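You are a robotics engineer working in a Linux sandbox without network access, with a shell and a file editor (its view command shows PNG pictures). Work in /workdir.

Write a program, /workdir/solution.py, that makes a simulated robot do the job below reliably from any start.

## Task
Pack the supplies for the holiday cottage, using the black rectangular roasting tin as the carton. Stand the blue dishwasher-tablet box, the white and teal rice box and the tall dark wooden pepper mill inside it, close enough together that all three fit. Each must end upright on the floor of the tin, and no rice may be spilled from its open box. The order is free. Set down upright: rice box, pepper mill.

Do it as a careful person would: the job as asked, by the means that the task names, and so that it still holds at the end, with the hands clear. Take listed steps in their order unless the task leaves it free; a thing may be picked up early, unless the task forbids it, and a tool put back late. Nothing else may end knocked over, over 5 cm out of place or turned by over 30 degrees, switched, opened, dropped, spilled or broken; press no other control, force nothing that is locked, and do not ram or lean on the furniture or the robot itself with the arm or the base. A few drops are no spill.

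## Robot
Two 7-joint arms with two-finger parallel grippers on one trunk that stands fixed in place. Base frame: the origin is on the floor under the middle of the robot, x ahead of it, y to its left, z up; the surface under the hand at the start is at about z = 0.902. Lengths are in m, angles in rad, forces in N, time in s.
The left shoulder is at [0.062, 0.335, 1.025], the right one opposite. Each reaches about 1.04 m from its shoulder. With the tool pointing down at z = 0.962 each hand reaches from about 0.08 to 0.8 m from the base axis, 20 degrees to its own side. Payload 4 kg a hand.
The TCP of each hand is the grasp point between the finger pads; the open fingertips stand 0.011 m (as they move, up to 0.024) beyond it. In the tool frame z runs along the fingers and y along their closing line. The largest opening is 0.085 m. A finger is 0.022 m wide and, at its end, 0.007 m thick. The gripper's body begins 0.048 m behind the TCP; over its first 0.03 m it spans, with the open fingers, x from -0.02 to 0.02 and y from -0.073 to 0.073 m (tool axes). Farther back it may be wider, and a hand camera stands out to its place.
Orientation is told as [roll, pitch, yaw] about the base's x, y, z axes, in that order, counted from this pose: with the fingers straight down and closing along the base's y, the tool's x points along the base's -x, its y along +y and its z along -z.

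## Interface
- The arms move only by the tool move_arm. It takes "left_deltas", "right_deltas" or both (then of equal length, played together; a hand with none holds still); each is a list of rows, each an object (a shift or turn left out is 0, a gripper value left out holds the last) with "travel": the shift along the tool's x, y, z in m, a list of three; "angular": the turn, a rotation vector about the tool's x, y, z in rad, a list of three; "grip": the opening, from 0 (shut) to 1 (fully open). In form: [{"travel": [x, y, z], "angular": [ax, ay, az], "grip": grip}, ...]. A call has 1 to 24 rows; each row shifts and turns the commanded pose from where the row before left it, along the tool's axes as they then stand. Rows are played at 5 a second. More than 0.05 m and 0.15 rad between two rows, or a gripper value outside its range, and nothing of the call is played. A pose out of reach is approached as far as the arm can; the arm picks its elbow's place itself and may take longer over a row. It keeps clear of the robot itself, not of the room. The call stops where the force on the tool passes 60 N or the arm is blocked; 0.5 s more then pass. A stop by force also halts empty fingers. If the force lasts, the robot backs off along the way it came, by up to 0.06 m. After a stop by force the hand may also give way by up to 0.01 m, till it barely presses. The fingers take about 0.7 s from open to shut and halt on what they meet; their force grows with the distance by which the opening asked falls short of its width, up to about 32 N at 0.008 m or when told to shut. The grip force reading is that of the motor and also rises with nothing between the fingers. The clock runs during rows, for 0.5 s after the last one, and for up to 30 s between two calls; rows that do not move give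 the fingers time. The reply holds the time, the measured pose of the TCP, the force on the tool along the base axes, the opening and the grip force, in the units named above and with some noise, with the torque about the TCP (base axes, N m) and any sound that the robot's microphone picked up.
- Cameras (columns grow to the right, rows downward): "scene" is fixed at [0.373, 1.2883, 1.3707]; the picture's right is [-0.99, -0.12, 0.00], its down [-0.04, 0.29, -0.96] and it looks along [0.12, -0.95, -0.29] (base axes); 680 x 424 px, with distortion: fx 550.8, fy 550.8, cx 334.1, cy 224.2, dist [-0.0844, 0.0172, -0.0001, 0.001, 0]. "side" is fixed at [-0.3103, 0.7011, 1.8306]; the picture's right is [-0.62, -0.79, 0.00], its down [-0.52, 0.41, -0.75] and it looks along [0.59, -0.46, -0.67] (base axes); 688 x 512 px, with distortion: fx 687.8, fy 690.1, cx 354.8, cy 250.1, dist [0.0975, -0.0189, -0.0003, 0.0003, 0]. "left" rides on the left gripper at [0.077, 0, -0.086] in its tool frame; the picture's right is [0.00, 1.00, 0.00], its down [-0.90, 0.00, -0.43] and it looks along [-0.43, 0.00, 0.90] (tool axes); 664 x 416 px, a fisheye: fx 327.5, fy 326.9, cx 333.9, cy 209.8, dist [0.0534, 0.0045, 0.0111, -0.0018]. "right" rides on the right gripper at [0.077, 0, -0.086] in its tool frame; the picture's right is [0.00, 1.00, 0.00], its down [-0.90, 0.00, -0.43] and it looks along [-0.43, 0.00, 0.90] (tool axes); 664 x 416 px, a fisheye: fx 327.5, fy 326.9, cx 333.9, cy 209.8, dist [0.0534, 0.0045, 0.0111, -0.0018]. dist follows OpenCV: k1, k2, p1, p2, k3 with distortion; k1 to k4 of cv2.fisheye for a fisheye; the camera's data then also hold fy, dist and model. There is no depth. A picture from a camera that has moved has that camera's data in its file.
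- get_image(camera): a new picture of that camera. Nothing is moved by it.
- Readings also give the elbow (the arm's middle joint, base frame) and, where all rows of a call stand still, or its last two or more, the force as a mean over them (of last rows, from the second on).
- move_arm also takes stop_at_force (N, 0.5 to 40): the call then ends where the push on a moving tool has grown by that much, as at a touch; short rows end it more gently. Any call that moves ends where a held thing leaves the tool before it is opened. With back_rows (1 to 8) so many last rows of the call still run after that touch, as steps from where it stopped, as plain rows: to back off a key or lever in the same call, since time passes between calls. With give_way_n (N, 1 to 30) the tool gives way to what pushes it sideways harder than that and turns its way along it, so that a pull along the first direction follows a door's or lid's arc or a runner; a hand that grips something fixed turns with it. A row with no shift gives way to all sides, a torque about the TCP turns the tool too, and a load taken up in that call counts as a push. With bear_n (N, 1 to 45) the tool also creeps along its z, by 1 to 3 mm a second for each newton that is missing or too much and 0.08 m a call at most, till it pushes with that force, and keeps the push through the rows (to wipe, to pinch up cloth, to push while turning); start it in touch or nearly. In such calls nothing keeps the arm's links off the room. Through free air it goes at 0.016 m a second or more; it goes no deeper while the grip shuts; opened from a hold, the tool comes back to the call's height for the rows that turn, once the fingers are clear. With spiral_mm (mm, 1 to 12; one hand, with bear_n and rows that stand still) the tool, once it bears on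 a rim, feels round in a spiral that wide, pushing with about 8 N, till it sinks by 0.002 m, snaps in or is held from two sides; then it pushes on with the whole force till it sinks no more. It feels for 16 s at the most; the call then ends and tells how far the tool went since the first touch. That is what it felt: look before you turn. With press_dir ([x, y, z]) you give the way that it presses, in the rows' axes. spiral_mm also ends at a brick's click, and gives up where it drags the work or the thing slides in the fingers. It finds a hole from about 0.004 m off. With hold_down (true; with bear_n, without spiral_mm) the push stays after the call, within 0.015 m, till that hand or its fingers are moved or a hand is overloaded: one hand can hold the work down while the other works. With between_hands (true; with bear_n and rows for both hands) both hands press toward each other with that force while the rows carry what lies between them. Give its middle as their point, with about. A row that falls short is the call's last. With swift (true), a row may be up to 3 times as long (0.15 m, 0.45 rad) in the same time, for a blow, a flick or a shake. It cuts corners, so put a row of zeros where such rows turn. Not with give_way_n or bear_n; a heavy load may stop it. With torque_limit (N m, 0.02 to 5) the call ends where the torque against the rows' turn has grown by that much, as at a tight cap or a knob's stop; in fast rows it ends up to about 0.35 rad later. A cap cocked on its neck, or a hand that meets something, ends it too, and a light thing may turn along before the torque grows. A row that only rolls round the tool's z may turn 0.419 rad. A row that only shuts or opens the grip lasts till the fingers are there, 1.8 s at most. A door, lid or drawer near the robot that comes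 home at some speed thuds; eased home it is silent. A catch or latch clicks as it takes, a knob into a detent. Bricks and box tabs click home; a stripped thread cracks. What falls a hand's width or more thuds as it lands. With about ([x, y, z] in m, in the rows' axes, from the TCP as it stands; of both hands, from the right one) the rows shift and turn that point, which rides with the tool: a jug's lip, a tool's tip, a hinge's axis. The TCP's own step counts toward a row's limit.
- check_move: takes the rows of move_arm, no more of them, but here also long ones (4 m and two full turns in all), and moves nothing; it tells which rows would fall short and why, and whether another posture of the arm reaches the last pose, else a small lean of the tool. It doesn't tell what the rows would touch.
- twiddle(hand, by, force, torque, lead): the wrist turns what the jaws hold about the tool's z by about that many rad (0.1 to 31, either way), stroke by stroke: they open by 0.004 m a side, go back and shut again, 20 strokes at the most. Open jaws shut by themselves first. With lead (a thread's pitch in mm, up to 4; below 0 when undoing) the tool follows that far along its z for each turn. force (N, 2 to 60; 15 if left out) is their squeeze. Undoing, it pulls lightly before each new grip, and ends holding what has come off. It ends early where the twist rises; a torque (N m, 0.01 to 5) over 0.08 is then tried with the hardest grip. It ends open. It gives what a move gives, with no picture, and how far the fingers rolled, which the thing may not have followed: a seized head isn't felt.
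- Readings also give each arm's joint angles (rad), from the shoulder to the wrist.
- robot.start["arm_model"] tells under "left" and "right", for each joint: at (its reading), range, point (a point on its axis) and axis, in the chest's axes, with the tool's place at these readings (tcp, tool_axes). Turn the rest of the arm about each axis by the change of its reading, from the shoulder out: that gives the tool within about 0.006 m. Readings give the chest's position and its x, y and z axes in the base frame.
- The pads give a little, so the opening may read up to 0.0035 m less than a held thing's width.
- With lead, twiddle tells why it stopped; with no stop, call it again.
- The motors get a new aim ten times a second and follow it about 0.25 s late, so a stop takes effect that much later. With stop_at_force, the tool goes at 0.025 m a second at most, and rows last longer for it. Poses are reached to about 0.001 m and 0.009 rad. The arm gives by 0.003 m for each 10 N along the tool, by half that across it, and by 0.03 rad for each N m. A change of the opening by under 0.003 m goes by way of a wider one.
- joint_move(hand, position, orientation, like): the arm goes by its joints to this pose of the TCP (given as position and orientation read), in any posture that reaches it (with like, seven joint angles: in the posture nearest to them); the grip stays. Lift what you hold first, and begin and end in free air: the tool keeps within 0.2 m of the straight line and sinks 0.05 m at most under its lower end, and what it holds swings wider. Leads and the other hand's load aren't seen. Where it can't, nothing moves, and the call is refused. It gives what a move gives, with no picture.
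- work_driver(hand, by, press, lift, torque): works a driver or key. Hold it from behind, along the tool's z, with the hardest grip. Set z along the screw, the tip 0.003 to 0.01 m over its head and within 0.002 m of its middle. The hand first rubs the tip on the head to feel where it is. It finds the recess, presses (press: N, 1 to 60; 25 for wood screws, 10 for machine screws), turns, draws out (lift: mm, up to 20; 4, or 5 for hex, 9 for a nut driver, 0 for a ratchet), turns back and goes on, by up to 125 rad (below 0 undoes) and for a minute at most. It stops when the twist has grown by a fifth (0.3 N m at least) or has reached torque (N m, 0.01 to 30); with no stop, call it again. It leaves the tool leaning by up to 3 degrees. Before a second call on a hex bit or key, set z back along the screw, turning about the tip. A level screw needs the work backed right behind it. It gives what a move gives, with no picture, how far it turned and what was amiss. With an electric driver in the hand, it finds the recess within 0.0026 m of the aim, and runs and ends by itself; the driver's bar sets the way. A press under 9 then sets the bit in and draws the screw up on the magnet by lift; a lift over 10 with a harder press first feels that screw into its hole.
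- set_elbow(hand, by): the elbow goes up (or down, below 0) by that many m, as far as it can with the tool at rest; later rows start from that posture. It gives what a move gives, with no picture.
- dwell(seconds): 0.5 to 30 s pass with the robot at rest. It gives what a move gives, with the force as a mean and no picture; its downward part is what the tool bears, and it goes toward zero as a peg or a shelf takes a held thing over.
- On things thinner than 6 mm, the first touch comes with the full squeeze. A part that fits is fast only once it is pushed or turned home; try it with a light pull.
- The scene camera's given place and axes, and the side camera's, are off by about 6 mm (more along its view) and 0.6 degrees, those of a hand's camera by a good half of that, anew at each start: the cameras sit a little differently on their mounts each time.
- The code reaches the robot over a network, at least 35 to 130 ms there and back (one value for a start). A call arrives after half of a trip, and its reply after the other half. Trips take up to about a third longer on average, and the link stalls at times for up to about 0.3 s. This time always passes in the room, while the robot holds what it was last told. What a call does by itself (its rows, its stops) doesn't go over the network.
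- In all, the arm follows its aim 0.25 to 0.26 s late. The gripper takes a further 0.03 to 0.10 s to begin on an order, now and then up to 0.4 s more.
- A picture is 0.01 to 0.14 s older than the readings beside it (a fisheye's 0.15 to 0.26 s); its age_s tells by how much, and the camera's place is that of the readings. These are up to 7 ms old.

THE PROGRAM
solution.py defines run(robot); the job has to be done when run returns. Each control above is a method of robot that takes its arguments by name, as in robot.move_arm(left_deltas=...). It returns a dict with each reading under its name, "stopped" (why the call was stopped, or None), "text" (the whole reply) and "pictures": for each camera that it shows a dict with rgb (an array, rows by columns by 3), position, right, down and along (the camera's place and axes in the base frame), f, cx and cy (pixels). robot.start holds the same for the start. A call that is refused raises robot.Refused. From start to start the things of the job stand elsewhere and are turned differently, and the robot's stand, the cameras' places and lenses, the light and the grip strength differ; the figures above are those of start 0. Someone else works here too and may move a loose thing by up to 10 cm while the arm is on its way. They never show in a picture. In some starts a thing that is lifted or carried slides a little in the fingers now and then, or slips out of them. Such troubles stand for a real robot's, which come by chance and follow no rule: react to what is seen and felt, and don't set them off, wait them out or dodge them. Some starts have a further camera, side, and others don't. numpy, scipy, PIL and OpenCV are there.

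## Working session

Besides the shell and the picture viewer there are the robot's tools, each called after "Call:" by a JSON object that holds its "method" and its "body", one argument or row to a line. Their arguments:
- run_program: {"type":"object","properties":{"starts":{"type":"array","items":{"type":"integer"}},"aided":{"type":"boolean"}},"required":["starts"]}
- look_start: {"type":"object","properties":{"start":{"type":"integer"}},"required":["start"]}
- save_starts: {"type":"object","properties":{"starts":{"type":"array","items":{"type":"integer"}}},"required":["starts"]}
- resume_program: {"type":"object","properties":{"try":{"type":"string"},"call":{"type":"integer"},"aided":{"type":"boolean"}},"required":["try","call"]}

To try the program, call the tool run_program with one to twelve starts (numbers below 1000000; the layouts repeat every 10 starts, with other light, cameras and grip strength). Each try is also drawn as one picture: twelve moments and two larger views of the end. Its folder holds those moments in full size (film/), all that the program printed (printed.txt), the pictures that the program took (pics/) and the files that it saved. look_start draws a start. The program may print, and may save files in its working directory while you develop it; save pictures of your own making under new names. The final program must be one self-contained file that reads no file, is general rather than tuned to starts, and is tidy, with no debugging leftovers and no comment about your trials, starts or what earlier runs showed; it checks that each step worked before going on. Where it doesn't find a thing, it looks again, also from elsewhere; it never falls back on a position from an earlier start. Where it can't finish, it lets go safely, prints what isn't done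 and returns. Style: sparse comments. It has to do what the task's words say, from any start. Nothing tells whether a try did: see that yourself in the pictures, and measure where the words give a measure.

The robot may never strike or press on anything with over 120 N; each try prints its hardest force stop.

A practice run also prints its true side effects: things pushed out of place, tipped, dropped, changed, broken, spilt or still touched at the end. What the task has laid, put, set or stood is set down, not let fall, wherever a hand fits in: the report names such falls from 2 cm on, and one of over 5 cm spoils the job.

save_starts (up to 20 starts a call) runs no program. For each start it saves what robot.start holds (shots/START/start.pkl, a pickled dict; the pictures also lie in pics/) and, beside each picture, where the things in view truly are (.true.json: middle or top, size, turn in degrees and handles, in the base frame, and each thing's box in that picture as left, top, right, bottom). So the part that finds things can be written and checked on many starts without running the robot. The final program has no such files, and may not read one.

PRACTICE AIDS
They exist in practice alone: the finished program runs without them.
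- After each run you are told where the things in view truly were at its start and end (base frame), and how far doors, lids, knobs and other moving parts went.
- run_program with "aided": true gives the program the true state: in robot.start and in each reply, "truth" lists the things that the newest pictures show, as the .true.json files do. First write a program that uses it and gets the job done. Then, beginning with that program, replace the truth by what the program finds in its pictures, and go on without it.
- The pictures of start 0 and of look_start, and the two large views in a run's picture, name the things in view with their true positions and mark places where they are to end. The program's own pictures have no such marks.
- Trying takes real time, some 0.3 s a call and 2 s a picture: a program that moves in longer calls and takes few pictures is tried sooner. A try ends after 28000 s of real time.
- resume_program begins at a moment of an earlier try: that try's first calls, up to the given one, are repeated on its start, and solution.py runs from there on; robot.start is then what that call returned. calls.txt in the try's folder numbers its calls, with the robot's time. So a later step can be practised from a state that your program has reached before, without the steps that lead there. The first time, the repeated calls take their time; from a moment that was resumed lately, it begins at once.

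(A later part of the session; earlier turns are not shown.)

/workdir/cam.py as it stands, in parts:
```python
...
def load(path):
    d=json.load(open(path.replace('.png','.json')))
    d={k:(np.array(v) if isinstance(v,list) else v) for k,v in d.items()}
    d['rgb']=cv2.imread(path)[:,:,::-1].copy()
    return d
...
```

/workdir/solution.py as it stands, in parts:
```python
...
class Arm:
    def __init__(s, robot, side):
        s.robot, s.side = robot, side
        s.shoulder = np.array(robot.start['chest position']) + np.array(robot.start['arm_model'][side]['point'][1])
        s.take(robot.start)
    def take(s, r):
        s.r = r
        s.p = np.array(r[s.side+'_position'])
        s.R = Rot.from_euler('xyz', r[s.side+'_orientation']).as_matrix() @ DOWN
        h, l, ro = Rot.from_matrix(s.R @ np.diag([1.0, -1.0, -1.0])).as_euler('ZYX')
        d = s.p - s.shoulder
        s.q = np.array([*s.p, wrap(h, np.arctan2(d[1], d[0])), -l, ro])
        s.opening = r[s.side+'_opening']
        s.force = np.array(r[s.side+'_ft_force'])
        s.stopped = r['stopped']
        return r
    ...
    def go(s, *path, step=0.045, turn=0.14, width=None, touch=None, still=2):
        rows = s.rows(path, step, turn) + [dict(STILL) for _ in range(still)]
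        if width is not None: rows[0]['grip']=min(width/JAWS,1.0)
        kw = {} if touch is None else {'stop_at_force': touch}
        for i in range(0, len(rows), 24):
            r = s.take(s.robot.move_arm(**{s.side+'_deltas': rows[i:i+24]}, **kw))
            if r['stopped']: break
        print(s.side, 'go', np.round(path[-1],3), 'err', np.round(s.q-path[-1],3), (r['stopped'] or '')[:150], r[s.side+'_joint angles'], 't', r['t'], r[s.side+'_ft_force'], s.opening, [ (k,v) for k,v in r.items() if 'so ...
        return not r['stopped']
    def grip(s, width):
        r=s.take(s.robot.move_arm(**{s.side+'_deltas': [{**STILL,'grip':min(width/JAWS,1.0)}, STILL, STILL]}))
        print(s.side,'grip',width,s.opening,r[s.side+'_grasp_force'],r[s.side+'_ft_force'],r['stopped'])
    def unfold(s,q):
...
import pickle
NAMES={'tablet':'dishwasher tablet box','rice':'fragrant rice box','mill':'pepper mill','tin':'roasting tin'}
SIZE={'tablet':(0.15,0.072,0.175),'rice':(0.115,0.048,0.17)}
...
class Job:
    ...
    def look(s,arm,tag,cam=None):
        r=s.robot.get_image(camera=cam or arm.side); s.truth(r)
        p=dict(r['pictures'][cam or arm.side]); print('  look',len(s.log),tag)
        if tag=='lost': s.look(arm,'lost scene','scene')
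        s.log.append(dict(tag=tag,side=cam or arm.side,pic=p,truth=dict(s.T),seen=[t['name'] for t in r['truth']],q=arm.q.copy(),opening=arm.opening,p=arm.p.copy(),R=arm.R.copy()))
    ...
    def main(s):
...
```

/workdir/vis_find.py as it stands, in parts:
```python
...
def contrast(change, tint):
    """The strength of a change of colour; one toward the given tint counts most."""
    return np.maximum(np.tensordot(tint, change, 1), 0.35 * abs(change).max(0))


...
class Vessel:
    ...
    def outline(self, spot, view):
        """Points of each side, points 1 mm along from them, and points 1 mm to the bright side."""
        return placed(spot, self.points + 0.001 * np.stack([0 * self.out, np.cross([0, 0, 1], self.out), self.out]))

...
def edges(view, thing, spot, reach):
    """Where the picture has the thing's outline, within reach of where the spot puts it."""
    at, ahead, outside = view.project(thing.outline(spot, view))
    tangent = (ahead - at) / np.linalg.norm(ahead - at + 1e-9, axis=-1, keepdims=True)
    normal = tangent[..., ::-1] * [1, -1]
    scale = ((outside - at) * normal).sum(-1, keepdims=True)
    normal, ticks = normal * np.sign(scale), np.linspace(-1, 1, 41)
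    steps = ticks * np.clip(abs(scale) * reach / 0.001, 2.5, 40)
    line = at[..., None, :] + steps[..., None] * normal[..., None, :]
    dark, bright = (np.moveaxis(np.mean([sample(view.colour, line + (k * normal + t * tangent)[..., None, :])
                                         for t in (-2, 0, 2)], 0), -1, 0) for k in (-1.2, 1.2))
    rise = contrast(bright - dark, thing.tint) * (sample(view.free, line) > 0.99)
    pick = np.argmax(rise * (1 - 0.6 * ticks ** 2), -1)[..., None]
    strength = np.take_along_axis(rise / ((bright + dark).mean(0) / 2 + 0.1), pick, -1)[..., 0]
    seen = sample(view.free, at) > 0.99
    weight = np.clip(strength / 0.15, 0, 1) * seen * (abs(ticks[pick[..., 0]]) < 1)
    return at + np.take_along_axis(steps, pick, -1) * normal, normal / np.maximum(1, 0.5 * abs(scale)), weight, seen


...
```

View /workdir/v/a.png

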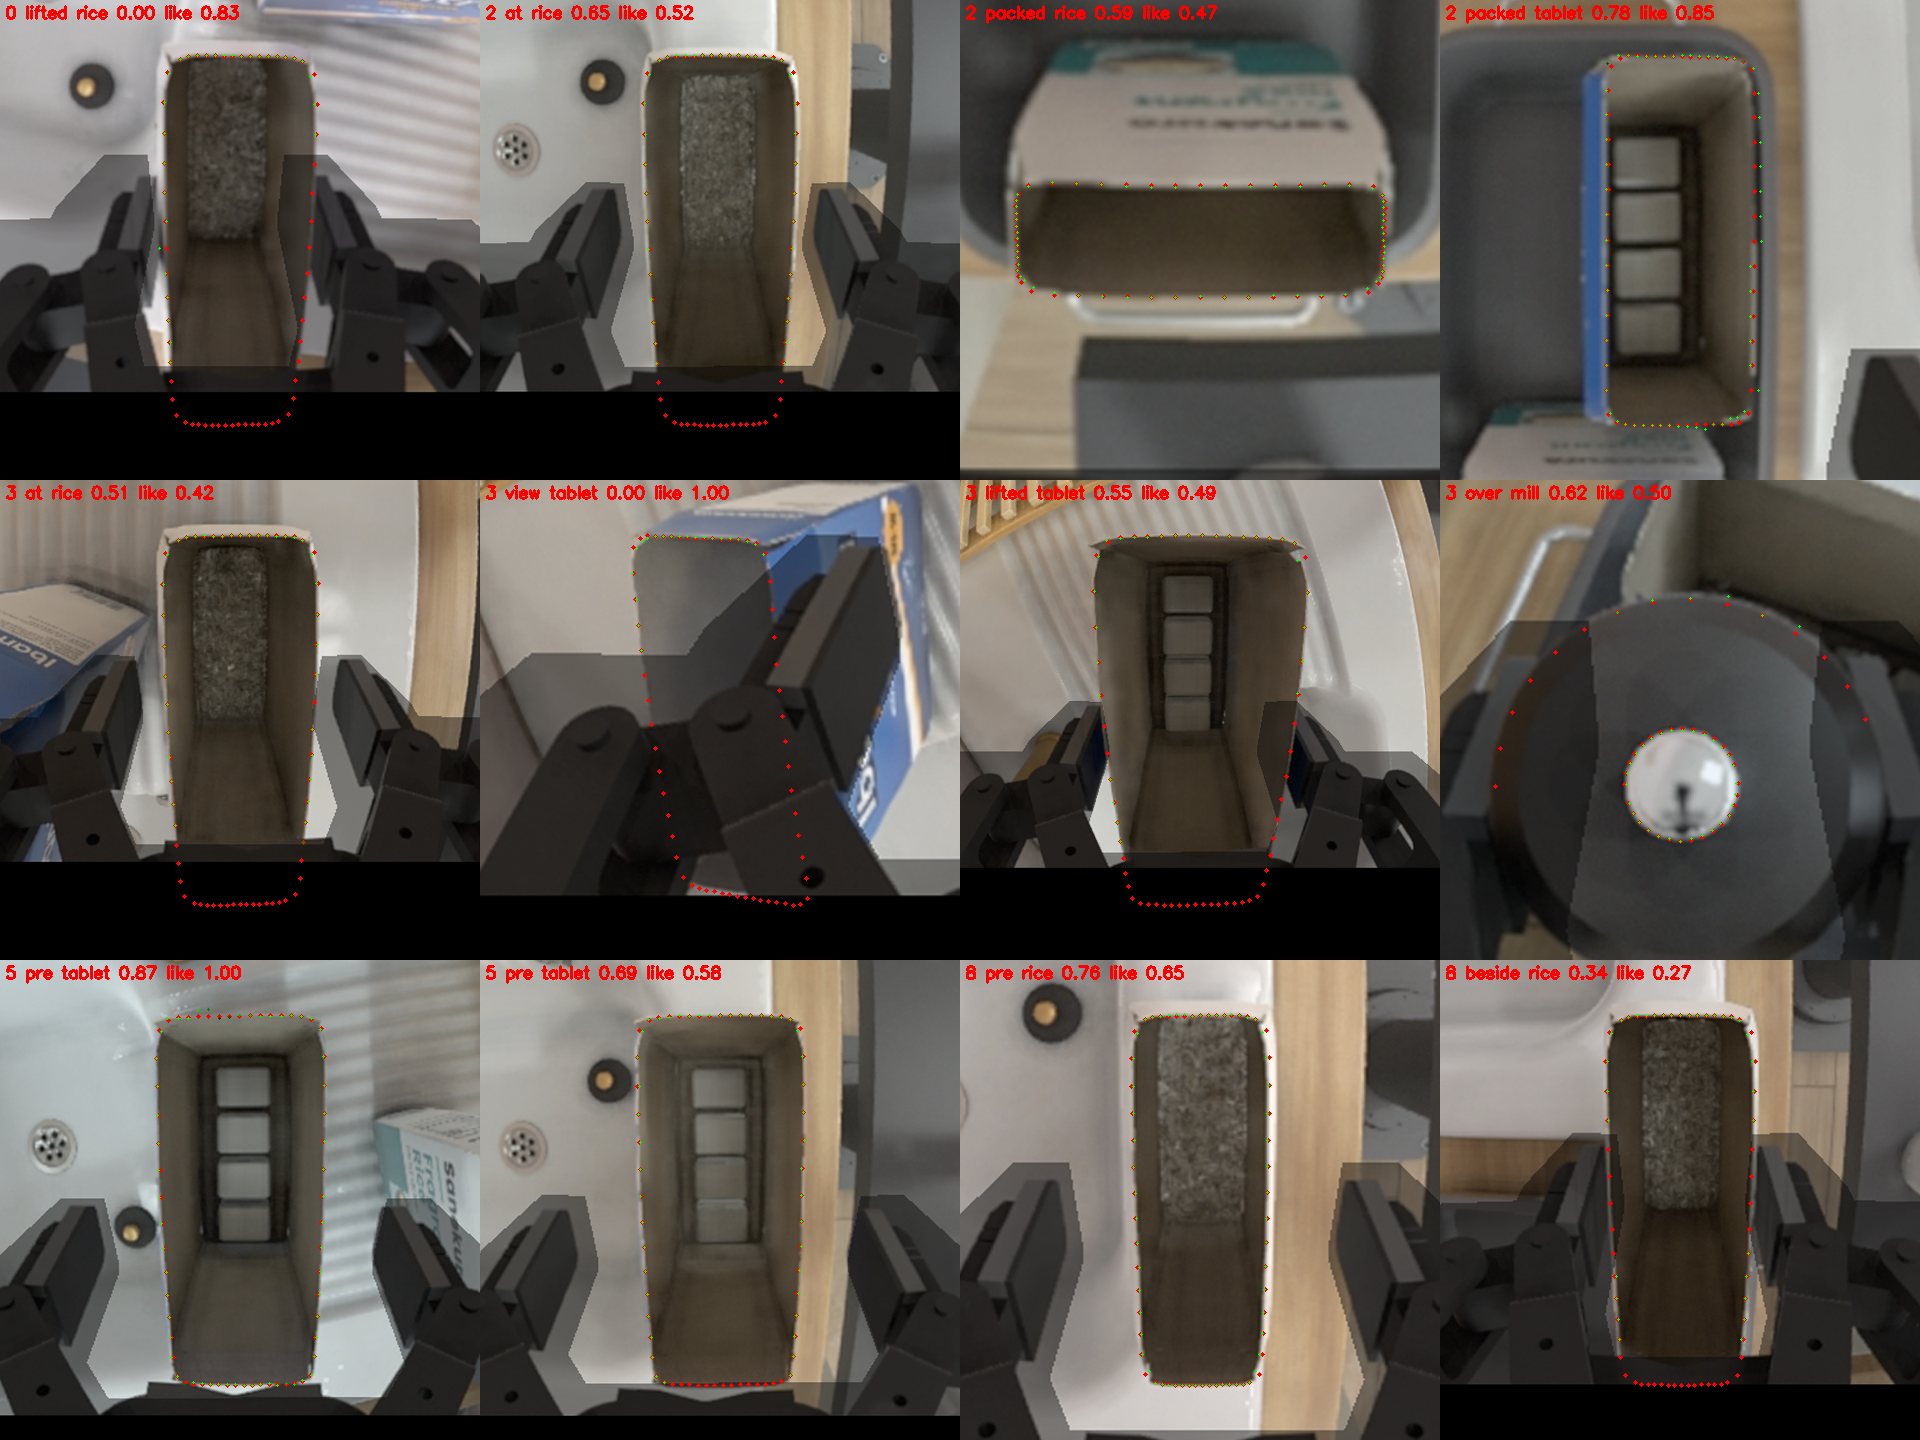

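```bash
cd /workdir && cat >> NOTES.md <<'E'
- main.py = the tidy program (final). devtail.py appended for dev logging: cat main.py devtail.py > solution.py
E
cat > main.py <<'E'
"""Stands the tablet box, the rice box and the pepper mill in the roasting tin.

The right arm brings each box to the front ledge of the sink; the left arm does the packing.
A spot is [x, y, z, yaw, pitch, roll]. A thing's spot is the middle of its top. A hand's spot is its TCP,
with x toward its camera and z back along the fingers. A grasp is a hand's spot in the frame of a thing.
"""
import copy
import itertools

import cv2
import numpy as np
from scipy.optimize import least_squares
from scipy.spatial.transform import Rotation as Rot

JAWS = 0.085
TRAVEL_Z = 1.25
CAMERA, CAMERA_TILT = np.array([0.077, 0, 0.086]), 0.445
TOOL_AXES, HOME_AXES = np.diag([1.0, -1, -1]), np.diag([-1.0, 1, -1])
STANDING = (0.02, 0.02, 0.003, 0.2, 1e-4, 1e-4)
GOOD_FIT = 0.8


class Stuck(Exception):
    pass


# Geometry

def unit(angle):
    return np.array([np.cos(angle), np.sin(angle)])


def wrap(angle, around=0.0, period=2 * np.pi):
    return (angle - around + period / 2) % period - period / 2 + around


def spot_of(x=0.0, y=0.0, z=0.0, yaw=0.0, pitch=0.0, roll=0.0):
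    return np.array([x, y, z, yaw, pitch, roll], float)


def turn_of(spot):
    return Rot.from_euler('ZYX', spot[3:]).as_matrix()


def placed(spot, points):
    return spot[:3] + points @ turn_of(spot).T


def compose(frame, spot):
    return np.r_[placed(frame, spot[:3]), Rot.from_matrix(turn_of(frame) @ turn_of(spot)).as_euler('ZYX')]


def inverse(spot):
    return np.r_[-spot[:3] @ turn_of(spot), Rot.from_matrix(turn_of(spot).T).as_euler('ZYX')]


def relative(frame, spot):
    return compose(inverse(frame), spot)


def raised(spot, by):
    return spot + spot_of(z=by)


def at_height(spot, z):
    return raised(spot, z - spot[2])


def levelled(spot):
    return spot_of(*spot[:4])


def apart(a, b):
    return np.linalg.norm(a[:2] - b[:2])


def rounded(length, width, corner):
    """Points on the four sides of a rounded rectangle, and their outward normals."""
    points, out = np.zeros((2, 4, 15, 3))
    for k in range(4):
        far, straight = np.roll([length / 2 - corner, width / 2 - corner], k)
        along = np.linspace(-1, 1, 15) * (straight + 0.6 * corner)
        flat = np.clip(along, -straight, straight)
        out[k, :, :2] = unit(k * np.pi / 2 + (along - flat) / corner).T
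        points[k, :, :2] = far * unit(k * np.pi / 2) + np.outer(flat, unit((k + 1) * np.pi / 2))
    return points + corner * out, out


def finger_parts(opening):
    """Corners, in the hand's frame, of convex pieces that cover the fingers."""
    y = opening / 2
    tip = 0.0306 - np.sqrt(0.0572 ** 2 - (y - 0.005) ** 2)
    pad = [(y, tip), (y + 0.008, tip), (y + 0.016, tip + 0.032), (y + 0.016, tip + 0.046), (y, tip + 0.046)]
    link = [(y + 0.001, tip + 0.04), (y + 0.032, tip + 0.044), (y + 0.036, tip + 0.058), (y + 0.036, 0.09),
            (0.005, 0.09), (0.005, 0.075)]
    return [np.array([(x, side * b, c) for x in (-half, half) for b, c in shape])
            for side in (-1, 1) for shape, half in ((pad, 0.0115), (link, 0.02))]


PALM = np.array(list(itertools.product((0, 0.034), (-0.04, 0, 0.04), (0.063, 0.075))))


# Pictures

class View:
    """A hand-camera picture. All views of a hand share one mount: the camera's error in place and turn."""

    def __init__(self, picture, mount, hand):
        self.mount, self.hand = mount, hand
        self.given = np.array(picture['position']), np.array([picture[k] for k in ('right', 'down', 'along')])
        self.focal, self.centre = np.array([picture['f'], picture['fy']]), np.array([picture['cx'], picture['cy']])
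        self.lens = [*picture['dist'][::-1], 1]
        self.colour = cv2.GaussianBlur(picture['rgb'].astype(np.float32), (0, 0), 0.7)
        self.colour /= max(np.percentile(self.colour, 92, axis=(0, 1)).mean(), 1)
        self.free = np.pad(np.ones(np.subtract(self.colour.shape[:2], 8), np.float32), 4)

    def without(self, solids):
        """The same view, less whatever these convex solids hide."""
        view, hidden = copy.copy(self), np.zeros(self.free.shape, np.uint8)
        for corners in solids:
            cv2.fillConvexPoly(hidden, cv2.convexHull(self.project(corners).astype(np.int32)), 1)
        view.free = self.free * (1 - cv2.dilate(hidden, np.ones((9, 9), np.uint8)))
        return view

    def frame(self, mount=None):
        mount = self.mount if mount is None else mount
        place, rows = self.given
        return place + mount[:3] @ rows, Rot.from_rotvec(mount[3:]).as_matrix() @ rows

    def project(self, points):
        place, rows = self.frame()
        q = (points - place) @ rows.T
        radius = np.maximum(np.hypot(q[..., 0], q[..., 1]), 1e-9)
        angle = np.minimum(np.arctan2(radius, q[..., 2]), 1.4)
        return self.centre + self.focal * q[..., :2] * (angle * np.polyval(self.lens, angle ** 2) / radius)[..., None]

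    def rays(self, pixels):
        q = (pixels - self.centre) / self.focal
        angle = bent = np.linalg.norm(q, axis=-1, keepdims=True) + 1e-9
        for _ in range(12):
            angle = bent / np.polyval(self.lens, angle ** 2)
        return np.concatenate([q / bent * np.sin(angle), np.cos(angle)], -1)

    def colours(self, pixels):
        """Colours at these pixels, the channel first."""
        return np.moveaxis(sample(self.colour, pixels), -1, 0).copy()


def sample(image, pixels):
    flat = pixels.reshape(-1, 2).astype(np.float32)
    padded = np.pad(flat, ((0, -len(flat) % 256), (0, 0))).reshape(-1, 256, 2)
    values = cv2.remap(image, padded, None, cv2.INTER_LINEAR, borderValue=0)
    return values.reshape(-1, *image.shape[2:])[:len(flat)].reshape(pixels.shape[:-1] + image.shape[2:])


def share(views, points, test):
    """The mean of a colour test over the views and over the points' last axis, as far as they are in view."""
    pixels = [view.project(points) for view in views]
    seen = np.array([sample(view.free, at) for view, at in zip(views, pixels)])
    passed = seen * [test(view.colours(at)) for view, at in zip(views, pixels)]
    return passed.sum((0, -1)) / (seen.sum((0, -1)) + 0.1)


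def ramp(value, zero, one):
    return np.clip((value - zero) / (one - zero), 0, 1)


def dull(colour):
    warmth = colour[0] - colour[2]
    return ramp(warmth, 0.26, 0.17) * ramp(warmth, -0.2, -0.12) * ramp(colour.mean(0), 0.95, 0.75)


def dark(colour):
    return ramp(colour.max(0), 0.65, 0.45)


def wooden(colour):
    return ramp((colour[0] - colour[2]) / (colour[0] + colour[2] + 0.01), 0.09, 0.17)


def white(colour):
    return (1 - wooden(colour)) * ramp(colour.min(0), 0.4, 0.6)


def contrast(change, tint):
    """The strength of a change of colour; one toward the given tint counts most."""
    return np.maximum(np.tensordot(np.float32(tint), change, 1), 0.35 * abs(change).max(0))


def level_grid(spot, reach, cell):
    ticks = np.arange(-reach, reach, cell)
    x, y = np.meshgrid(spot[0] + ticks, spot[1] + ticks, indexing='ij')
    return np.dstack([x, y, np.full_like(x, spot[2])])


def peaks(score):
    score = score.astype(np.float32)
    tops = np.argwhere((score == cv2.dilate(score, np.ones((7, 7), np.uint8))) & (score > 0))
    return [tuple(i) for i in tops[np.argsort(-score[tuple(tops.T)])[:3]]]


def calibrate(views):
    """Sets the views' mount so that the rays to matching features meet. False if too few match."""
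    sift, features, pairs = cv2.SIFT_create(contrastThreshold=0.012), [], []
    for view in views:
        grey = np.uint8(np.clip(230 * view.colour.mean(-1) ** 0.7, 0, 255))
        points, codes = sift.detectAndCompute(grey, view.free.astype(np.uint8))
        if len(points) > 10:
            features.append((view, view.rays(np.array([p.pt for p in points])), codes))
    for (a, rays_a, codes_a), (b, rays_b, codes_b) in itertools.combinations(features, 2):
        found = [(m.queryIdx, m.trainIdx) for m, n in cv2.BFMatcher().knnMatch(codes_a, codes_b, k=2)
                 if m.distance < 0.75 * n.distance]
        if found and np.linalg.norm(a.given[0] - b.given[0]) > 0.03:
            i, j = np.array(found).T
            pairs.append((a, b, rays_a[i], rays_b[j]))
    if not pairs:
        return False

    def misses(mount):
        out = []
        for a, b, u, v in pairs:
            (place_a, rows_a), (place_b, rows_b) = a.frame(mount), b.frame(mount)
            u, v, base = u @ rows_a, v @ rows_b, place_b - place_a
            nu, nv = np.cross(u, base), np.cross(v, base)
            out.append((nu * v).sum(1) / np.sqrt((nu ** 2 + nv ** 2).sum(1)) * a.focal[0])
        return np.concatenate(out)

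    mount, spread = np.zeros(6), np.repeat([0.003, 0.006], 3)
    for limit in (8, 3, 1.5, 1):
        near = abs(misses(mount)) < limit
        mount = least_squares(lambda m: np.r_[misses(m)[near] * 3 / limit, 0.7 * m / spread], mount,
                              loss='soft_l1', x_scale=spread).x
    if near.sum() < 100:
        return False
    views[0].mount[:] = mount
    return True


# Things

class Solid:
    def __init__(self, name, length, width, height, corner):
        self.name, self.length, self.width, self.height, self.corner = name, length, width, height, corner
        self.footprint = rounded(length, width, corner)[0].reshape(-1, 3)
        self.hull = np.vstack([self.footprint, self.footprint - [0, 0, height]])

    def distance(self, spot, points):
        """Level distances from the footprint; below 0 inside it."""
        local = abs((points - spot[:3]) @ turn_of(spot))[..., :2]
        beyond = local - [self.length / 2 - self.corner, self.width / 2 - self.corner]
        return np.linalg.norm(np.maximum(beyond, 0), axis=-1) + np.minimum(beyond.max(-1), 0) - self.corner


class Vessel(Solid):
    """An open box or tin, known by the size of its dull opening."""
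    loose = (0.01, 0.003, 0.01, 0.02, 0.05, 0.01)

    def __init__(self, name, size, opening, tint):
        super().__init__(name, *size)
        self.tint = tint
        self.rim, self.out = rounded(*opening)
        self.inner = self.rim - 0.005 * self.out

    def outline(self, spot, view):
        """Points of each side, points 1 mm along from them, and points 1 mm to the bright side."""
        return placed(spot, self.rim + 0.001 * np.stack([0 * self.out, np.cross([0, 0, 1], self.out), self.out]))

    def likeness(self, views, spot):
        return share(views, placed(spot, self.inner.reshape(-1, 3)), dull)

    def guesses(self, views, near, reach, cell=0.0025):
        grid, angles = level_grid(near, reach + self.length / 2, cell), np.radians(np.arange(0, 360, 5))
        edge, inside, total = np.full((72, *grid.shape[:2]), 0.05, np.float32), 0.15, 0.2
        for view in views:
            pixels = view.project(grid)
            flat = np.array([cv2.GaussianBlur(channel, (0, 0), 0.8) for channel in view.colours(pixels)])
            seen = cv2.erode(sample(view.free, pixels), np.ones((5, 5), np.uint8))
            dx, dy = np.gradient(np.log(flat + 0.04), axis=(1, 2))
            for layer, (c, s) in zip(edge, np.float32(unit(angles).T)):
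                rise = contrast(c * dx + s * dy, self.tint) - contrast(abs(c * dy - s * dx), self.tint)
                layer += seen * ramp(rise, 0, 0.2)
            inside, total = inside + seen * dull(flat), total + seen
        edge, inside = edge / total, inside / total

        def mean(image, yaw, points):
            steps = np.round(placed(spot_of(yaw=yaw), points)[:, :2] / cell).astype(int)
            return sum(np.roll(image, -step, (0, 1)) for step in steps) / len(steps)

        scores = np.ones((36, *grid.shape[:2]), np.float32)
        for i, k in itertools.product(range(36), range(4)):
            scores[i] *= 0.15 + mean(edge[(i + 18 * k) % 72], angles[i], self.rim[k, 1::2])
            scores[i] *= 0.1 + mean(inside, angles[i], self.inner[k, 1::4])
        within = np.linalg.norm(grid - near[:3], axis=-1) < reach
        return [spot_of(*grid[i, j], wrap(angles[scores[:, i, j].argmax()], near[3], np.pi))
                for i, j in peaks(scores.max(0) * within)]


class Mill(Solid):
    """Known by the bright knob on its tall dark body."""
    loose, tint = (0.01, 0.003, 0.01, 1e-4, 1e-4, 1e-4), (1, 0, 0)
    crown = np.array([[*(0.013 * unit(a)), -0.012] for a in np.arange(8) * np.pi / 4])
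    body = np.vstack([crown, [[0, 0, z] for z in np.linspace(-0.06, -0.16, 6)]])

    def outline(self, spot, view):
        ray = spot[:3] - view.frame()[0]
        ray /= np.linalg.norm(ray)
        across = np.cross(ray + 0.2 * turn_of(view.hand)[:, 0], [0, 0, 1])
        across /= np.linalg.norm(across)

        def arc(depth, radius, half_height, facing, bright):
            up = facing * np.cross(across, ray) * np.hypot(ray[2], half_height / radius * np.hypot(*ray[:2]))
            c, s = unit(np.linspace(-1.4, 1.4, 15))[..., None]
            out, along = c * up + s * across, c * across - s * up
            return raised(spot, -depth)[:3] + radius * out + 0.001 * np.stack([0 * out, along, bright * out])

        knob = [arc(0, 0.0052, 0.0024, facing, -1) for facing in (1, -1)]
        return np.stack([*knob, arc(0.017, 0.022, 0.0135, 1, 1)], 1)

    def likeness(self, views, spot):
        knob = share(views, placed(spot, self.crown * [0.2, 0.2, 0]), lambda colour: ramp(colour.min(0), 0.25, 0.45))
        return min(share(views, placed(spot, self.body), dark), knob + 0.3)

    def guesses(self, views, near, reach):
        grid, score, total = level_grid(near, reach, 0.0025), -2.3, 0.5
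        for view in views:
            pixels = view.project(grid)
            knob = cv2.blur(np.clip(view.colours(pixels).min(0) - 0.3, 0, 0.4), (3, 3))
            body = np.mean([dark(view.colours(view.project(grid + point))) for point in self.body], 0)
            seen = sample(view.free, pixels)
            score, total = score + seen * np.log(0.01 + knob * body ** 2), total + seen
        return [spot_of(*grid[i], near[3]) for i in peaks(np.exp(score / total))]


TABLETS = Vessel('tablet box', (0.15, 0.07, 0.177, 0.002), (0.1397, 0.0552, 0.008), (0, 0, 1))
RICE = Vessel('rice box', (0.115, 0.047, 0.172, 0.002), (0.1042, 0.0344, 0.007), (0, 0, 1))
MILL = Mill('pepper mill', 0.054, 0.054, 0.2185, 0.027)
TIN = Vessel('roasting tin', (0.294, 0.2, 0.067, 0.036), (0.2945, 0.1985, 0.036), (2, 0, -2))
TIN_FLOOR, TIN_DEPTH = Solid('floor', 0.246, 0.15, 0, 0.015), 0.063
SLOTS = {RICE: (-0.09, 0.002, -np.pi / 2), TABLETS: (0.029, -0.031, 0), MILL: (0.06, 0.041, -1.45)}
# The width between the pads, and by how much less they are asked to close: the cartons crush easily.
GRIPS = {RICE: (0.047, 0.0045), TABLETS: (0.07, 0.005), MILL: (0.044, 0.009)}


def edges(view, thing, spot, reach):
    """Where the picture has the thing's outline, within reach of where the spot puts it."""
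    at, ahead, outside = view.project(thing.outline(spot, view))
    tangent = (ahead - at) / np.linalg.norm(ahead - at + 1e-9, axis=-1, keepdims=True)
    normal = tangent[..., ::-1] * [1, -1]
    scale = ((outside - at) * normal).sum(-1, keepdims=True)
    normal, ticks = normal * np.sign(scale), np.linspace(-1, 1, 41)
    steps = ticks * np.clip(abs(scale) * reach / 0.001, 2.5, 40)
    line = at[..., None, :] + steps[..., None] * normal[..., None, :]
    before, after = (np.mean([view.colours(line + (k * normal + t * tangent)[..., None, :]) for t in (-2, 0, 2)], 0)
                     for k in (-1.2, 1.2))
    rise = contrast(after - before, thing.tint) * (sample(view.free, line) > 0.99)
    pick = np.argmax(rise * (1 - 0.6 * ticks ** 2), -1)[..., None]
    strength = np.take_along_axis(rise / ((after + before).mean(0) / 2 + 0.1), pick, -1)[..., 0]
    seen = sample(view.free, at) > 0.99
    weight = ramp(strength, 0, 0.15) * seen * (abs(ticks[pick[..., 0]]) < 1)
    return at + np.take_along_axis(steps, pick, -1) * normal, normal / np.maximum(1, abs(scale) / 2), weight, seen


def fit(views, thing, guess, spread=STANDING):
    """Fits the outline to the pictures. Gives a score from 0 to 1 (0 if too little is in view) and the spot."""
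    spot, spread = guess.copy(), np.array(spread)
    for reach in (0.008, 0.005, 0.003, 0.002):
        at, normal, weight, seen = map(np.array, zip(*[edges(view, thing, spot, reach) for view in views]))

        def misses(s):
            return ((np.array([view.project(thing.outline(s, view)[0]) for view in views]) - at) * normal).sum(-1)

        slopes = np.array([(misses(spot + 1e-5 * d) - misses(spot)).ravel() / 1e-5 for d in np.eye(6)])
        for _ in range(5):
            miss = misses(spot).ravel()
            pull = slopes * 0.2 * weight.ravel() / (1 + (miss / (500 * reach)) ** 2)
            spot -= np.linalg.solve(pull @ slopes.T + np.diag(spread ** -2), pull @ miss + (spot - guess) / spread ** 2)
    count = seen.sum((0, 2))
    sides = (weight * (abs(misses(spot)) < 2)).sum((0, 2))[count >= 4] / count[count >= 4]
    if len(sides) < 3:
        return 0.0, spot
    return (0.75 * sides.mean() + 0.25 * sides.min()) * min(1, thing.likeness(views, spot) / 0.8), spot


def best_fit(views, thing, guesses, spread=STANDING):
    return max((fit(views, thing, guess, spread) for guess in guesses), key=lambda f: f[0], default=(0.0, None))


def find_ledge(views, z):
    """The middle of the sink's white ledge, where it borders the wooden counter ahead of the robot."""
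    edge = [spot_of(x, -0.02, z, yaw) for x in np.arange(0.2, 0.56, 0.002) for yaw in np.linspace(-0.2, 0.2, 21)]

    def strip(depths, test):
        points = np.array(list(itertools.product(depths, np.linspace(-0.24, 0.16, 9), [0])))
        return share(views, np.array([placed(spot, points) for spot in edge]), test)

    score = strip((-0.002, -0.006, -0.012), wooden) * strip((0.002, 0.006, 0.03, 0.055), white)
    return compose(edge[score.argmax()], spot_of(0.034)) if score.max() > 0.4 else None


# Arms

class Arm:
    def __init__(self, robot, side):
        self.robot, self.side, self.mount = robot, side, np.zeros(6)
        self.sign = 1 if side == 'left' else -1
        self.shoulder = np.add(robot.start['chest position'], robot.start['arm_model'][side]['point'][1])
        self.rest = spot_of(0.45, 0.33 * self.sign, TRAVEL_Z, 0, -0.45)
        self.read(robot.start)

    def read(self, reply):
        turn = Rot.from_euler('xyz', reply[self.side + '_orientation']).as_matrix() @ HOME_AXES @ TOOL_AXES
        self.spot = self.unwound(np.r_[reply[self.side + '_position'], Rot.from_matrix(turn).as_euler('ZYX')])
        self.opening, self.squeeze = reply[self.side + '_opening'], reply[self.side + '_grasp_force']
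        return not reply.get('stopped')

    def bearing(self, spot):
        return np.arctan2(spot[1] - self.shoulder[1], spot[0] - self.shoulder[0])

    def unwound(self, spot):
        return np.r_[spot[:3], wrap(spot[3], self.bearing(spot)), spot[4:]]

    def margin(self, spot):
        """Above 0 where the arm's length and its wrist allow the spot; 1 is ample."""
        back = turn_of(spot)[:, 2]
        wrist = spot[:3] + 0.31 * back - self.shoulder
        span = np.linalg.norm(wrist)
        way = wrist / span
        up = [0, 0, 1] - way[2] * way
        slant = np.arccos(np.clip((0.3143 ** 2 + span ** 2 - 0.4208 ** 2) / (2 * 0.3143 * span), -1, 1))
        bend = np.arccos(np.clip((up / np.linalg.norm(up) * np.sin(slant) - way * np.cos(slant)) @ back, -1, 1))
        twist = abs(self.unwound(spot)[3] - np.arctan2(way[1], way[0]))
        return min((0.733 - span) / 0.02, (span - 0.25) / 0.02, (2.04 - bend) / 0.1, (2.9 - twist) / 0.2)

    def reachable(self, spot):
        """The spot, with the fingers tipped away from the shoulder as far as the reach needs."""
        c, s = unit(self.bearing(spot) - spot[3])
        options = [spot + tip * spot_of(pitch=-c, roll=s) for tip in np.arange(0, 0.9, 0.02)]
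        return max(options, key=lambda option: min(self.margin(option), 0.3))

    def viewpoint(self, target, swing=0.0, back=0.0):
        """A spot at travelling height from which the camera faces the target."""
        heading, options = self.bearing(target) + swing, []
        for lean in np.arange(CAMERA_TILT + back, 1.2, 0.05):
            ahead, _, above = placed(spot_of(pitch=-lean), CAMERA)
            ahead += (TRAVEL_Z + above - target[2]) * np.tan(lean - CAMERA_TILT + 0.03)
            options.append(spot_of(*(target[:2] - ahead * unit(heading)), TRAVEL_Z, heading, -lean))
        return max(options, key=lambda option: min(self.margin(option), 0.6))

    def play(self, rows, **limits):
        return all(self.read(self.robot.move_arm(**{self.side + '_deltas': rows[i:i + 24]}, **limits))
                   for i in range(0, len(rows), 24))

    def go(self, *path, step=0.04, turn=0.13, opening=None, touch=None):
        """Moves through the spots in straight lines. False if the arm was stopped."""
        rows, start = [], self.spot
        for end in map(self.unwound, path):
            change = end - start
            count = int(np.ceil(max(np.linalg.norm(change[:3]) / step, np.linalg.norm(change[3:]) / turn, 1)))
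            spots = [start + change * t for t in np.r_[0, (np.arange(count) + 0.5) / count, 1]]
            for a, b in zip(spots, spots[1:]):
                axes = turn_of(a) @ TOOL_AXES
                rows.append({'travel': ((b - a)[:3] @ axes).tolist(),
                             'angular': Rot.from_matrix(axes.T @ turn_of(b) @ TOOL_AXES).as_rotvec().tolist()})
            start = end
        rows += [{'travel': [0, 0, 0]} for _ in range(3)]
        if opening is not None:
            rows[0]['grip'] = min(opening / JAWS, 1)
        return self.play(rows, **({'stop_at_force': touch} if touch else {}))

    def grip(self, opening):
        self.play([{'grip': min(opening / JAWS, 1)}, {'travel': [0, 0, 0]}, {'travel': [0, 0, 0]}])

    def travel(self, spot):
        """Goes up, then over everything to above the spot."""
        if self.spot[2] < TRAVEL_Z - 0.01:
            self.go(self.reachable(at_height(self.spot, TRAVEL_Z)))
        self.go(self.reachable(at_height(spot, max(spot[2], TRAVEL_Z))), opening=JAWS)

    def unfold(self):
        """Takes up the elbow-high posture, with the camera outward, that margin() assumes."""
        self.go(at_height(self.spot, max(self.spot[2], 1.2)))
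        angles = Rot.from_matrix(turn_of(self.rest) @ TOOL_AXES @ HOME_AXES).as_euler('xyz')
        try:
            self.read(self.robot.joint_move(hand=self.side, position=self.rest[:3].tolist(),
                                            orientation=angles.tolist(), like=[0, 0.1, 0, 1.15, 0, 1.45, 0]))
        except self.robot.Refused:
            self.travel(self.rest)

    def look(self):
        """Gives a view without the fingers, and one for what is between them."""
        picture = self.robot.get_image(camera=self.side)['pictures'][self.side]
        close = View(picture, self.mount, self.spot).without([placed(self.spot, PALM)])
        return close.without([placed(self.spot, part) for part in finger_parts(self.opening)]), close


def finger_room(hand, opening, box, spot):
    """The least distance between the fingers and a box, whose top flaps lean inward."""
    points = placed(hand, np.vstack([(t * part + (1 - t) * part[:, None]).reshape(-1, 3)
                                     for part in finger_parts(opening) for t in (0.25, 0.5)]))
    above = points[:, 2] - spot[2]
    return np.maximum(box.distance(spot, points) + 0.004 * ramp(above, -0.02, 0), above).min()


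# The job

class Job:
    def __init__(self, robot):
        self.left, self.right = Arm(robot, 'left'), Arm(robot, 'right')
        self.spots, self.ledge, self.blocked = {}, None, []
        self.arm, self.held = self.left, None
        self.grasp = self.first_grasp = self.first_seen = None

    def use(self, arm):
        if arm is not self.arm:
            self.arm.travel(self.arm.rest)
            self.arm = arm

    def survey(self, arm, things, area, tours):
        """Looks around, calibrates the camera and finds the things; takes a further tour if it must."""
        self.use(arm)
        views = []
        for tour in tours:
            for x, y, heading, lean in tour:
                arm.travel(spot_of(x, y, TRAVEL_Z + 0.02, heading, -lean))
                views.append(arm.look()[0])
            calibrated = calibrate(views)
            for thing, rise in itertools.product(things, (0, 0.015, -0.015)):
                if thing not in self.spots:
                    guesses = thing.guesses(views, raised(area, thing.height + rise), 0.35)
                    score, spot = best_fit(views, thing, guesses, (0.02, 0.02, 0.01, 0.2, 1e-4, 1e-4))
                    if score > GOOD_FIT:
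                        self.spots[thing] = spot
            if arm is self.right:
                self.ledge = find_ledge(views, area[2] + 0.008)
            missing = [thing.name for thing in things if thing not in self.spots]
            missing += ["sink's ledge"] * (arm is self.right and self.ledge is None)
            if calibrated and not missing:
                return
        if missing:
            raise Stuck(f"cannot find the {' or the '.join(missing)}")

    def update(self, thing, views, reach=0.0):
        """Finds the thing where it was last, or else within reach of there."""
        last = self.spots[thing]
        if thing is TIN:
            views = [view.without([placed(self.spots[t], t.hull) for t in SLOTS]) for view in views]
        score, spot = fit(views, thing, last)
        if reach and (score < GOOD_FIT or apart(spot, last) > 0.006):
            score, spot = best_fit(views, thing, [spot] + thing.guesses(views, last, reach))
        if score < GOOD_FIT or not reach and apart(spot, last) > 0.008:
            return False
        if thing is TIN and apart(spot, last) > 0.008:
            for inside in self.contents():
                self.spots[inside] = compose(spot, relative(last, self.spots[inside]))
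        self.spots[thing] = levelled(spot)
        return True

    def locate(self, *things):
        """Looks at the first thing from above, and from other sides until all are found."""
        missing, views = list(things), []
        for swing, back in ((0, 0), (0.7, 0.1), (-0.7, 0.1), (0, 0.3), (1.2, 0), (-1.2, 0)):
            self.arm.travel(self.arm.viewpoint(self.spots[missing[0]], swing, back))
            views.append(self.arm.look()[0])
            missing = [t for t in missing if not self.update(t, views[-2:], 0.11 + 0.03 * len(views))]
            if not missing:
                return
        raise Stuck(f'lost sight of the {missing[0].name}')

    def in_tin(self, thing):
        return thing is not self.held and TIN.distance(self.spots[TIN], self.spots[thing][:3]) < 0

    def contents(self):
        return [thing for thing in SLOTS if self.in_tin(thing)]

    def slot(self, thing):
        """The thing's place in the tin, shifted a little to keep clear of the walls and of the other things."""
        tin = self.spots[TIN]
        planned = {t: compose(tin, spot_of(u, v, t.height - TIN_DEPTH, yaw)) for t, (u, v, yaw) in SLOTS.items()}
        others = [(t, self.spots[t] if self.in_tin(t) else planned[t]) for t in SLOTS if t is not thing]

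        def merit(spot):
            points = placed(spot, thing.footprint)
            gaps = [-TIN_FLOOR.distance(tin, points).max()] + [t.distance(s, points).min() for t, s in others]
            return min(*gaps, 0.008) - 0.1 * apart(spot, planned[thing])

        shifts = itertools.product(np.linspace(-0.006, 0.006, 7), repeat=2)
        return max((planned[thing] + spot_of(*shift) for shift in shifts), key=merit)

    def packed(self, thing):
        """Whether its top is where it would be, standing upright on the floor of the tin at its slot."""
        spot, slot = self.spots[thing], self.slot(thing)
        straight = thing is MILL or abs(wrap(spot[3] - slot[3], 0, np.pi)) < 0.08
        return straight and apart(spot, slot) < 0.009 and abs(spot[2] - slot[2]) < 0.008

    def on_ledge(self, box, y, yaw):
        return compose(self.ledge, spot_of(0, y - self.ledge[1], box.height, yaw))

    def partner(self, box):
        return TABLETS if box is RICE else RICE

    def route(self, box):
        """The cost and the spots of a level way to the ledge, and along it, that keeps clear of the other box."""
        start, other, options = self.spots[box], self.partner(box), []
        yaw = wrap(np.pi / 2, wrap(start[3] - self.ledge[3]), np.pi)
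        end = self.on_ledge(box, self.ledge[1], yaw)
        for aside, bearing, onward in itertools.product((0.03, 0.08, 0.13), np.radians(range(75, 196, 15)),
                                                        (0, 0.12, 0.24)):
            clear = at_height(start + spot_of(*(aside * unit(bearing))), end[2])
            front = self.on_ledge(box, min(clear[1] + onward, end[1]), yaw)
            clear[3] = wrap(start[3], front[3])
            path = [np.r_[start[:3], clear[3:]], clear, front, end]
            spots = [a + (b - a) * t for a, b in zip(path, path[1:]) for t in np.linspace(0.125, 1, 8)]
            room = min(other.distance(self.spots[other], placed(s, box.footprint)).min()
                       + max(0, 0.025 - 0.3 * apart(s, start)) for s in spots)
            options.append((40 * max(0, 0.03 - room) + aside + front[1] - start[1], path[1:]))
        return min(options, key=lambda option: option[0])

    def box_grasp(self, arm, box):
        """The cost, the box's spot as the hand faces it, the grasp and the opening of the best grasp from above."""
        other, options = self.partner(box), []
        for flip, lean, depth, along, slack in itertools.product(
                (0, np.pi), (0.2, 0.35, 0.08), (0.032, 0.025, 0.018, 0.012), (0, -0.018, 0.018, -0.035, 0.035),
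                (0.015, 0.009)):
            spot, grasp = self.spots[box] + spot_of(yaw=flip), spot_of(along, 0, -depth, 0, -lean)
            cost = 20 * (0.032 - depth) + 8 * abs(along) + 15 * (0.015 - slack) + 0.5 * abs(lean - 0.2)
            cost += 0.1 * (1 - np.cos(spot[3] - arm.bearing(spot)))
            cost += sum(np.linalg.norm(relative(compose(spot, grasp), hand) * [50, 50, 50, 1, 0, 0]) < 0.5
                        for hand in self.blocked)
            options.append([cost, spot, grasp, box.width + slack])
        goals, best = [self.slot(box)] if arm is self.left else [], None
        for option in sorted(options, key=lambda option: option[0]):
            if best and option[0] > best[0]:
                break
            hands = [compose(spot, option[2]) for spot in [option[1], *goals]]
            room = min(finger_room(hand, opening, other, self.spots[other])
                       for hand in hands for opening in (option[3], box.width))
            option[0] += 150 * max(0, 0.004 - room) + max(0, 0.5 - min(map(arm.margin, hands)))
            best = option if not best or option[0] < best[0] else best
        return best

    def mill_grasp(self):
        """The mill is taken by its head, from the front, with the hand leaning enough to lift it high."""
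        misses = sum(apart(hand, self.spots[MILL]) < 0.02 for hand in self.blocked)
        heading = self.slot(MILL)[3] if self.in_tin(MILL) else self.ledge[3] + (0, 0.4, -0.4)[misses % 3]
        spot = spot_of(*self.spots[MILL][:3], heading)
        grasps = [spot_of(z=-0.045, pitch=-lean) for lean in np.arange(0.6, 1.2, 0.05)]
        return spot, max(grasps, key=lambda g: min(self.left.margin(raised(compose(spot, g), 0.15)), 0.8)), 0.062

    def pick(self, thing, spot, grasp, opening):
        """False if the thing has moved, the way down is blocked or the fingers do not close on it."""
        arm, (width, bite) = self.arm, GRIPS[thing]
        self.spots[thing] = spot
        hover = grasp + (spot_of(-0.03, 0, 0.08) if thing is MILL else spot_of(z=0.035 - grasp[2]))
        arm.travel(compose(spot, hover))
        clear = arm.go(arm.reachable(compose(spot, hover)), step=0.005, opening=opening, touch=5)
        if clear and not self.update(thing, arm.look()[:1]):
            return False
        spot = self.spots[thing]
        hand = arm.reachable(compose(spot, grasp))
        if clear and thing is not MILL:
            arm.go(arm.reachable(raised(hand, 0.024 - grasp[2])), step=0.01)
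        if not (clear and arm.go(hand, step=0.004, touch=3)):
            if thing is MILL or arm.spot[2] > spot[2] - 0.015:
                self.blocked.append(compose(spot, grasp))
                return False
            arm.go(raised(arm.spot, 0.004))
        arm.grip(width - bite)
        if 2 < arm.squeeze < 13:
            arm.grip(width - bite - 0.003)
        self.grasp = self.first_grasp = relative(spot, arm.spot) * [1, 0, 1, 0, 1, 0]
        score, seen = fit(arm.look()[1:], thing, compose(arm.spot, inverse(self.grasp)), thing.loose)
        self.first_seen = relative(seen, arm.spot)
        if arm.squeeze < 5 or abs(arm.opening - width) > 0.005 or score < 0.6 or apart(seen, spot) > 0.01:
            arm.grip(opening)
            return False
        self.held = thing
        return True

    def carry(self, *path):
        """Takes the held thing through the spots and sees how it now sits in the fingers. None if it is gone."""
        arm, thing = self.arm, self.held
        arm.go(*[arm.reachable(compose(spot, self.grasp)) for spot in path], step=0.02, turn=0.11)
        self.spots[thing] = compose(arm.spot, inverse(self.grasp))
        if arm.squeeze < 4:
            self.spots[thing] = at_height(levelled(self.spots[thing]), self.ledge[2] - 0.004 + thing.height)
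            self.held = None
            arm.grip(GRIPS[thing][0] + 0.015)
            return None
        view, close = arm.look()
        guesses = [raised(self.spots[thing], -drop) for drop in (0, 0.008, 0.016, 0.024)]
        score, seen = best_fit([close], thing, guesses, thing.loose)
        if score > 0.6:
            change = relative(seen, arm.spot) - self.first_seen
            self.grasp = self.first_grasp + change * [1, 0, 1, 0, abs(change[4]) > 0.025, 0]
            self.spots[thing] = compose(arm.spot, inverse(self.grasp))
        return view

    def carry_low(self, *legs):
        """Carries just above a surface. Sets the thing down, to be taken afresh, if it slides much."""
        for leg in legs:
            if not self.carry(*[raised(spot, 0.02) for spot in leg]):
                return False
            slide = self.grasp - self.first_grasp
            if np.linalg.norm(slide[:3]) > 0.012 or abs(slide[4]) > 0.08:
                self.let_go()
                return False
        return True

    def lower(self, spot):
        """Lowers the held thing onto the spot until it touches. Tells how far above the spot that was."""
        arm, hand = self.arm, compose(spot, self.grasp)
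        if arm.spot[2] < hand[2] + 0.025 or arm.go(arm.reachable(raised(hand, 0.018)), step=0.005, touch=3):
            arm.go(arm.reachable(raised(hand, -0.025)), step=0.0025, touch=3)
        return arm.spot[2] - hand[2]

    def release(self):
        arm, thing = self.arm, self.held
        self.spots[thing], self.held = levelled(compose(arm.spot, inverse(self.grasp))), None
        arm.grip(GRIPS[thing][0] + 0.011)
        arm.go(arm.reachable(raised(arm.spot, 0.075)), step=0.012)

    def let_go(self):
        """Sets the held thing down where it is."""
        spot = levelled(compose(self.arm.spot, inverse(self.grasp)))
        self.lower(at_height(spot, min(spot[2], self.ledge[2] + self.held.height)))
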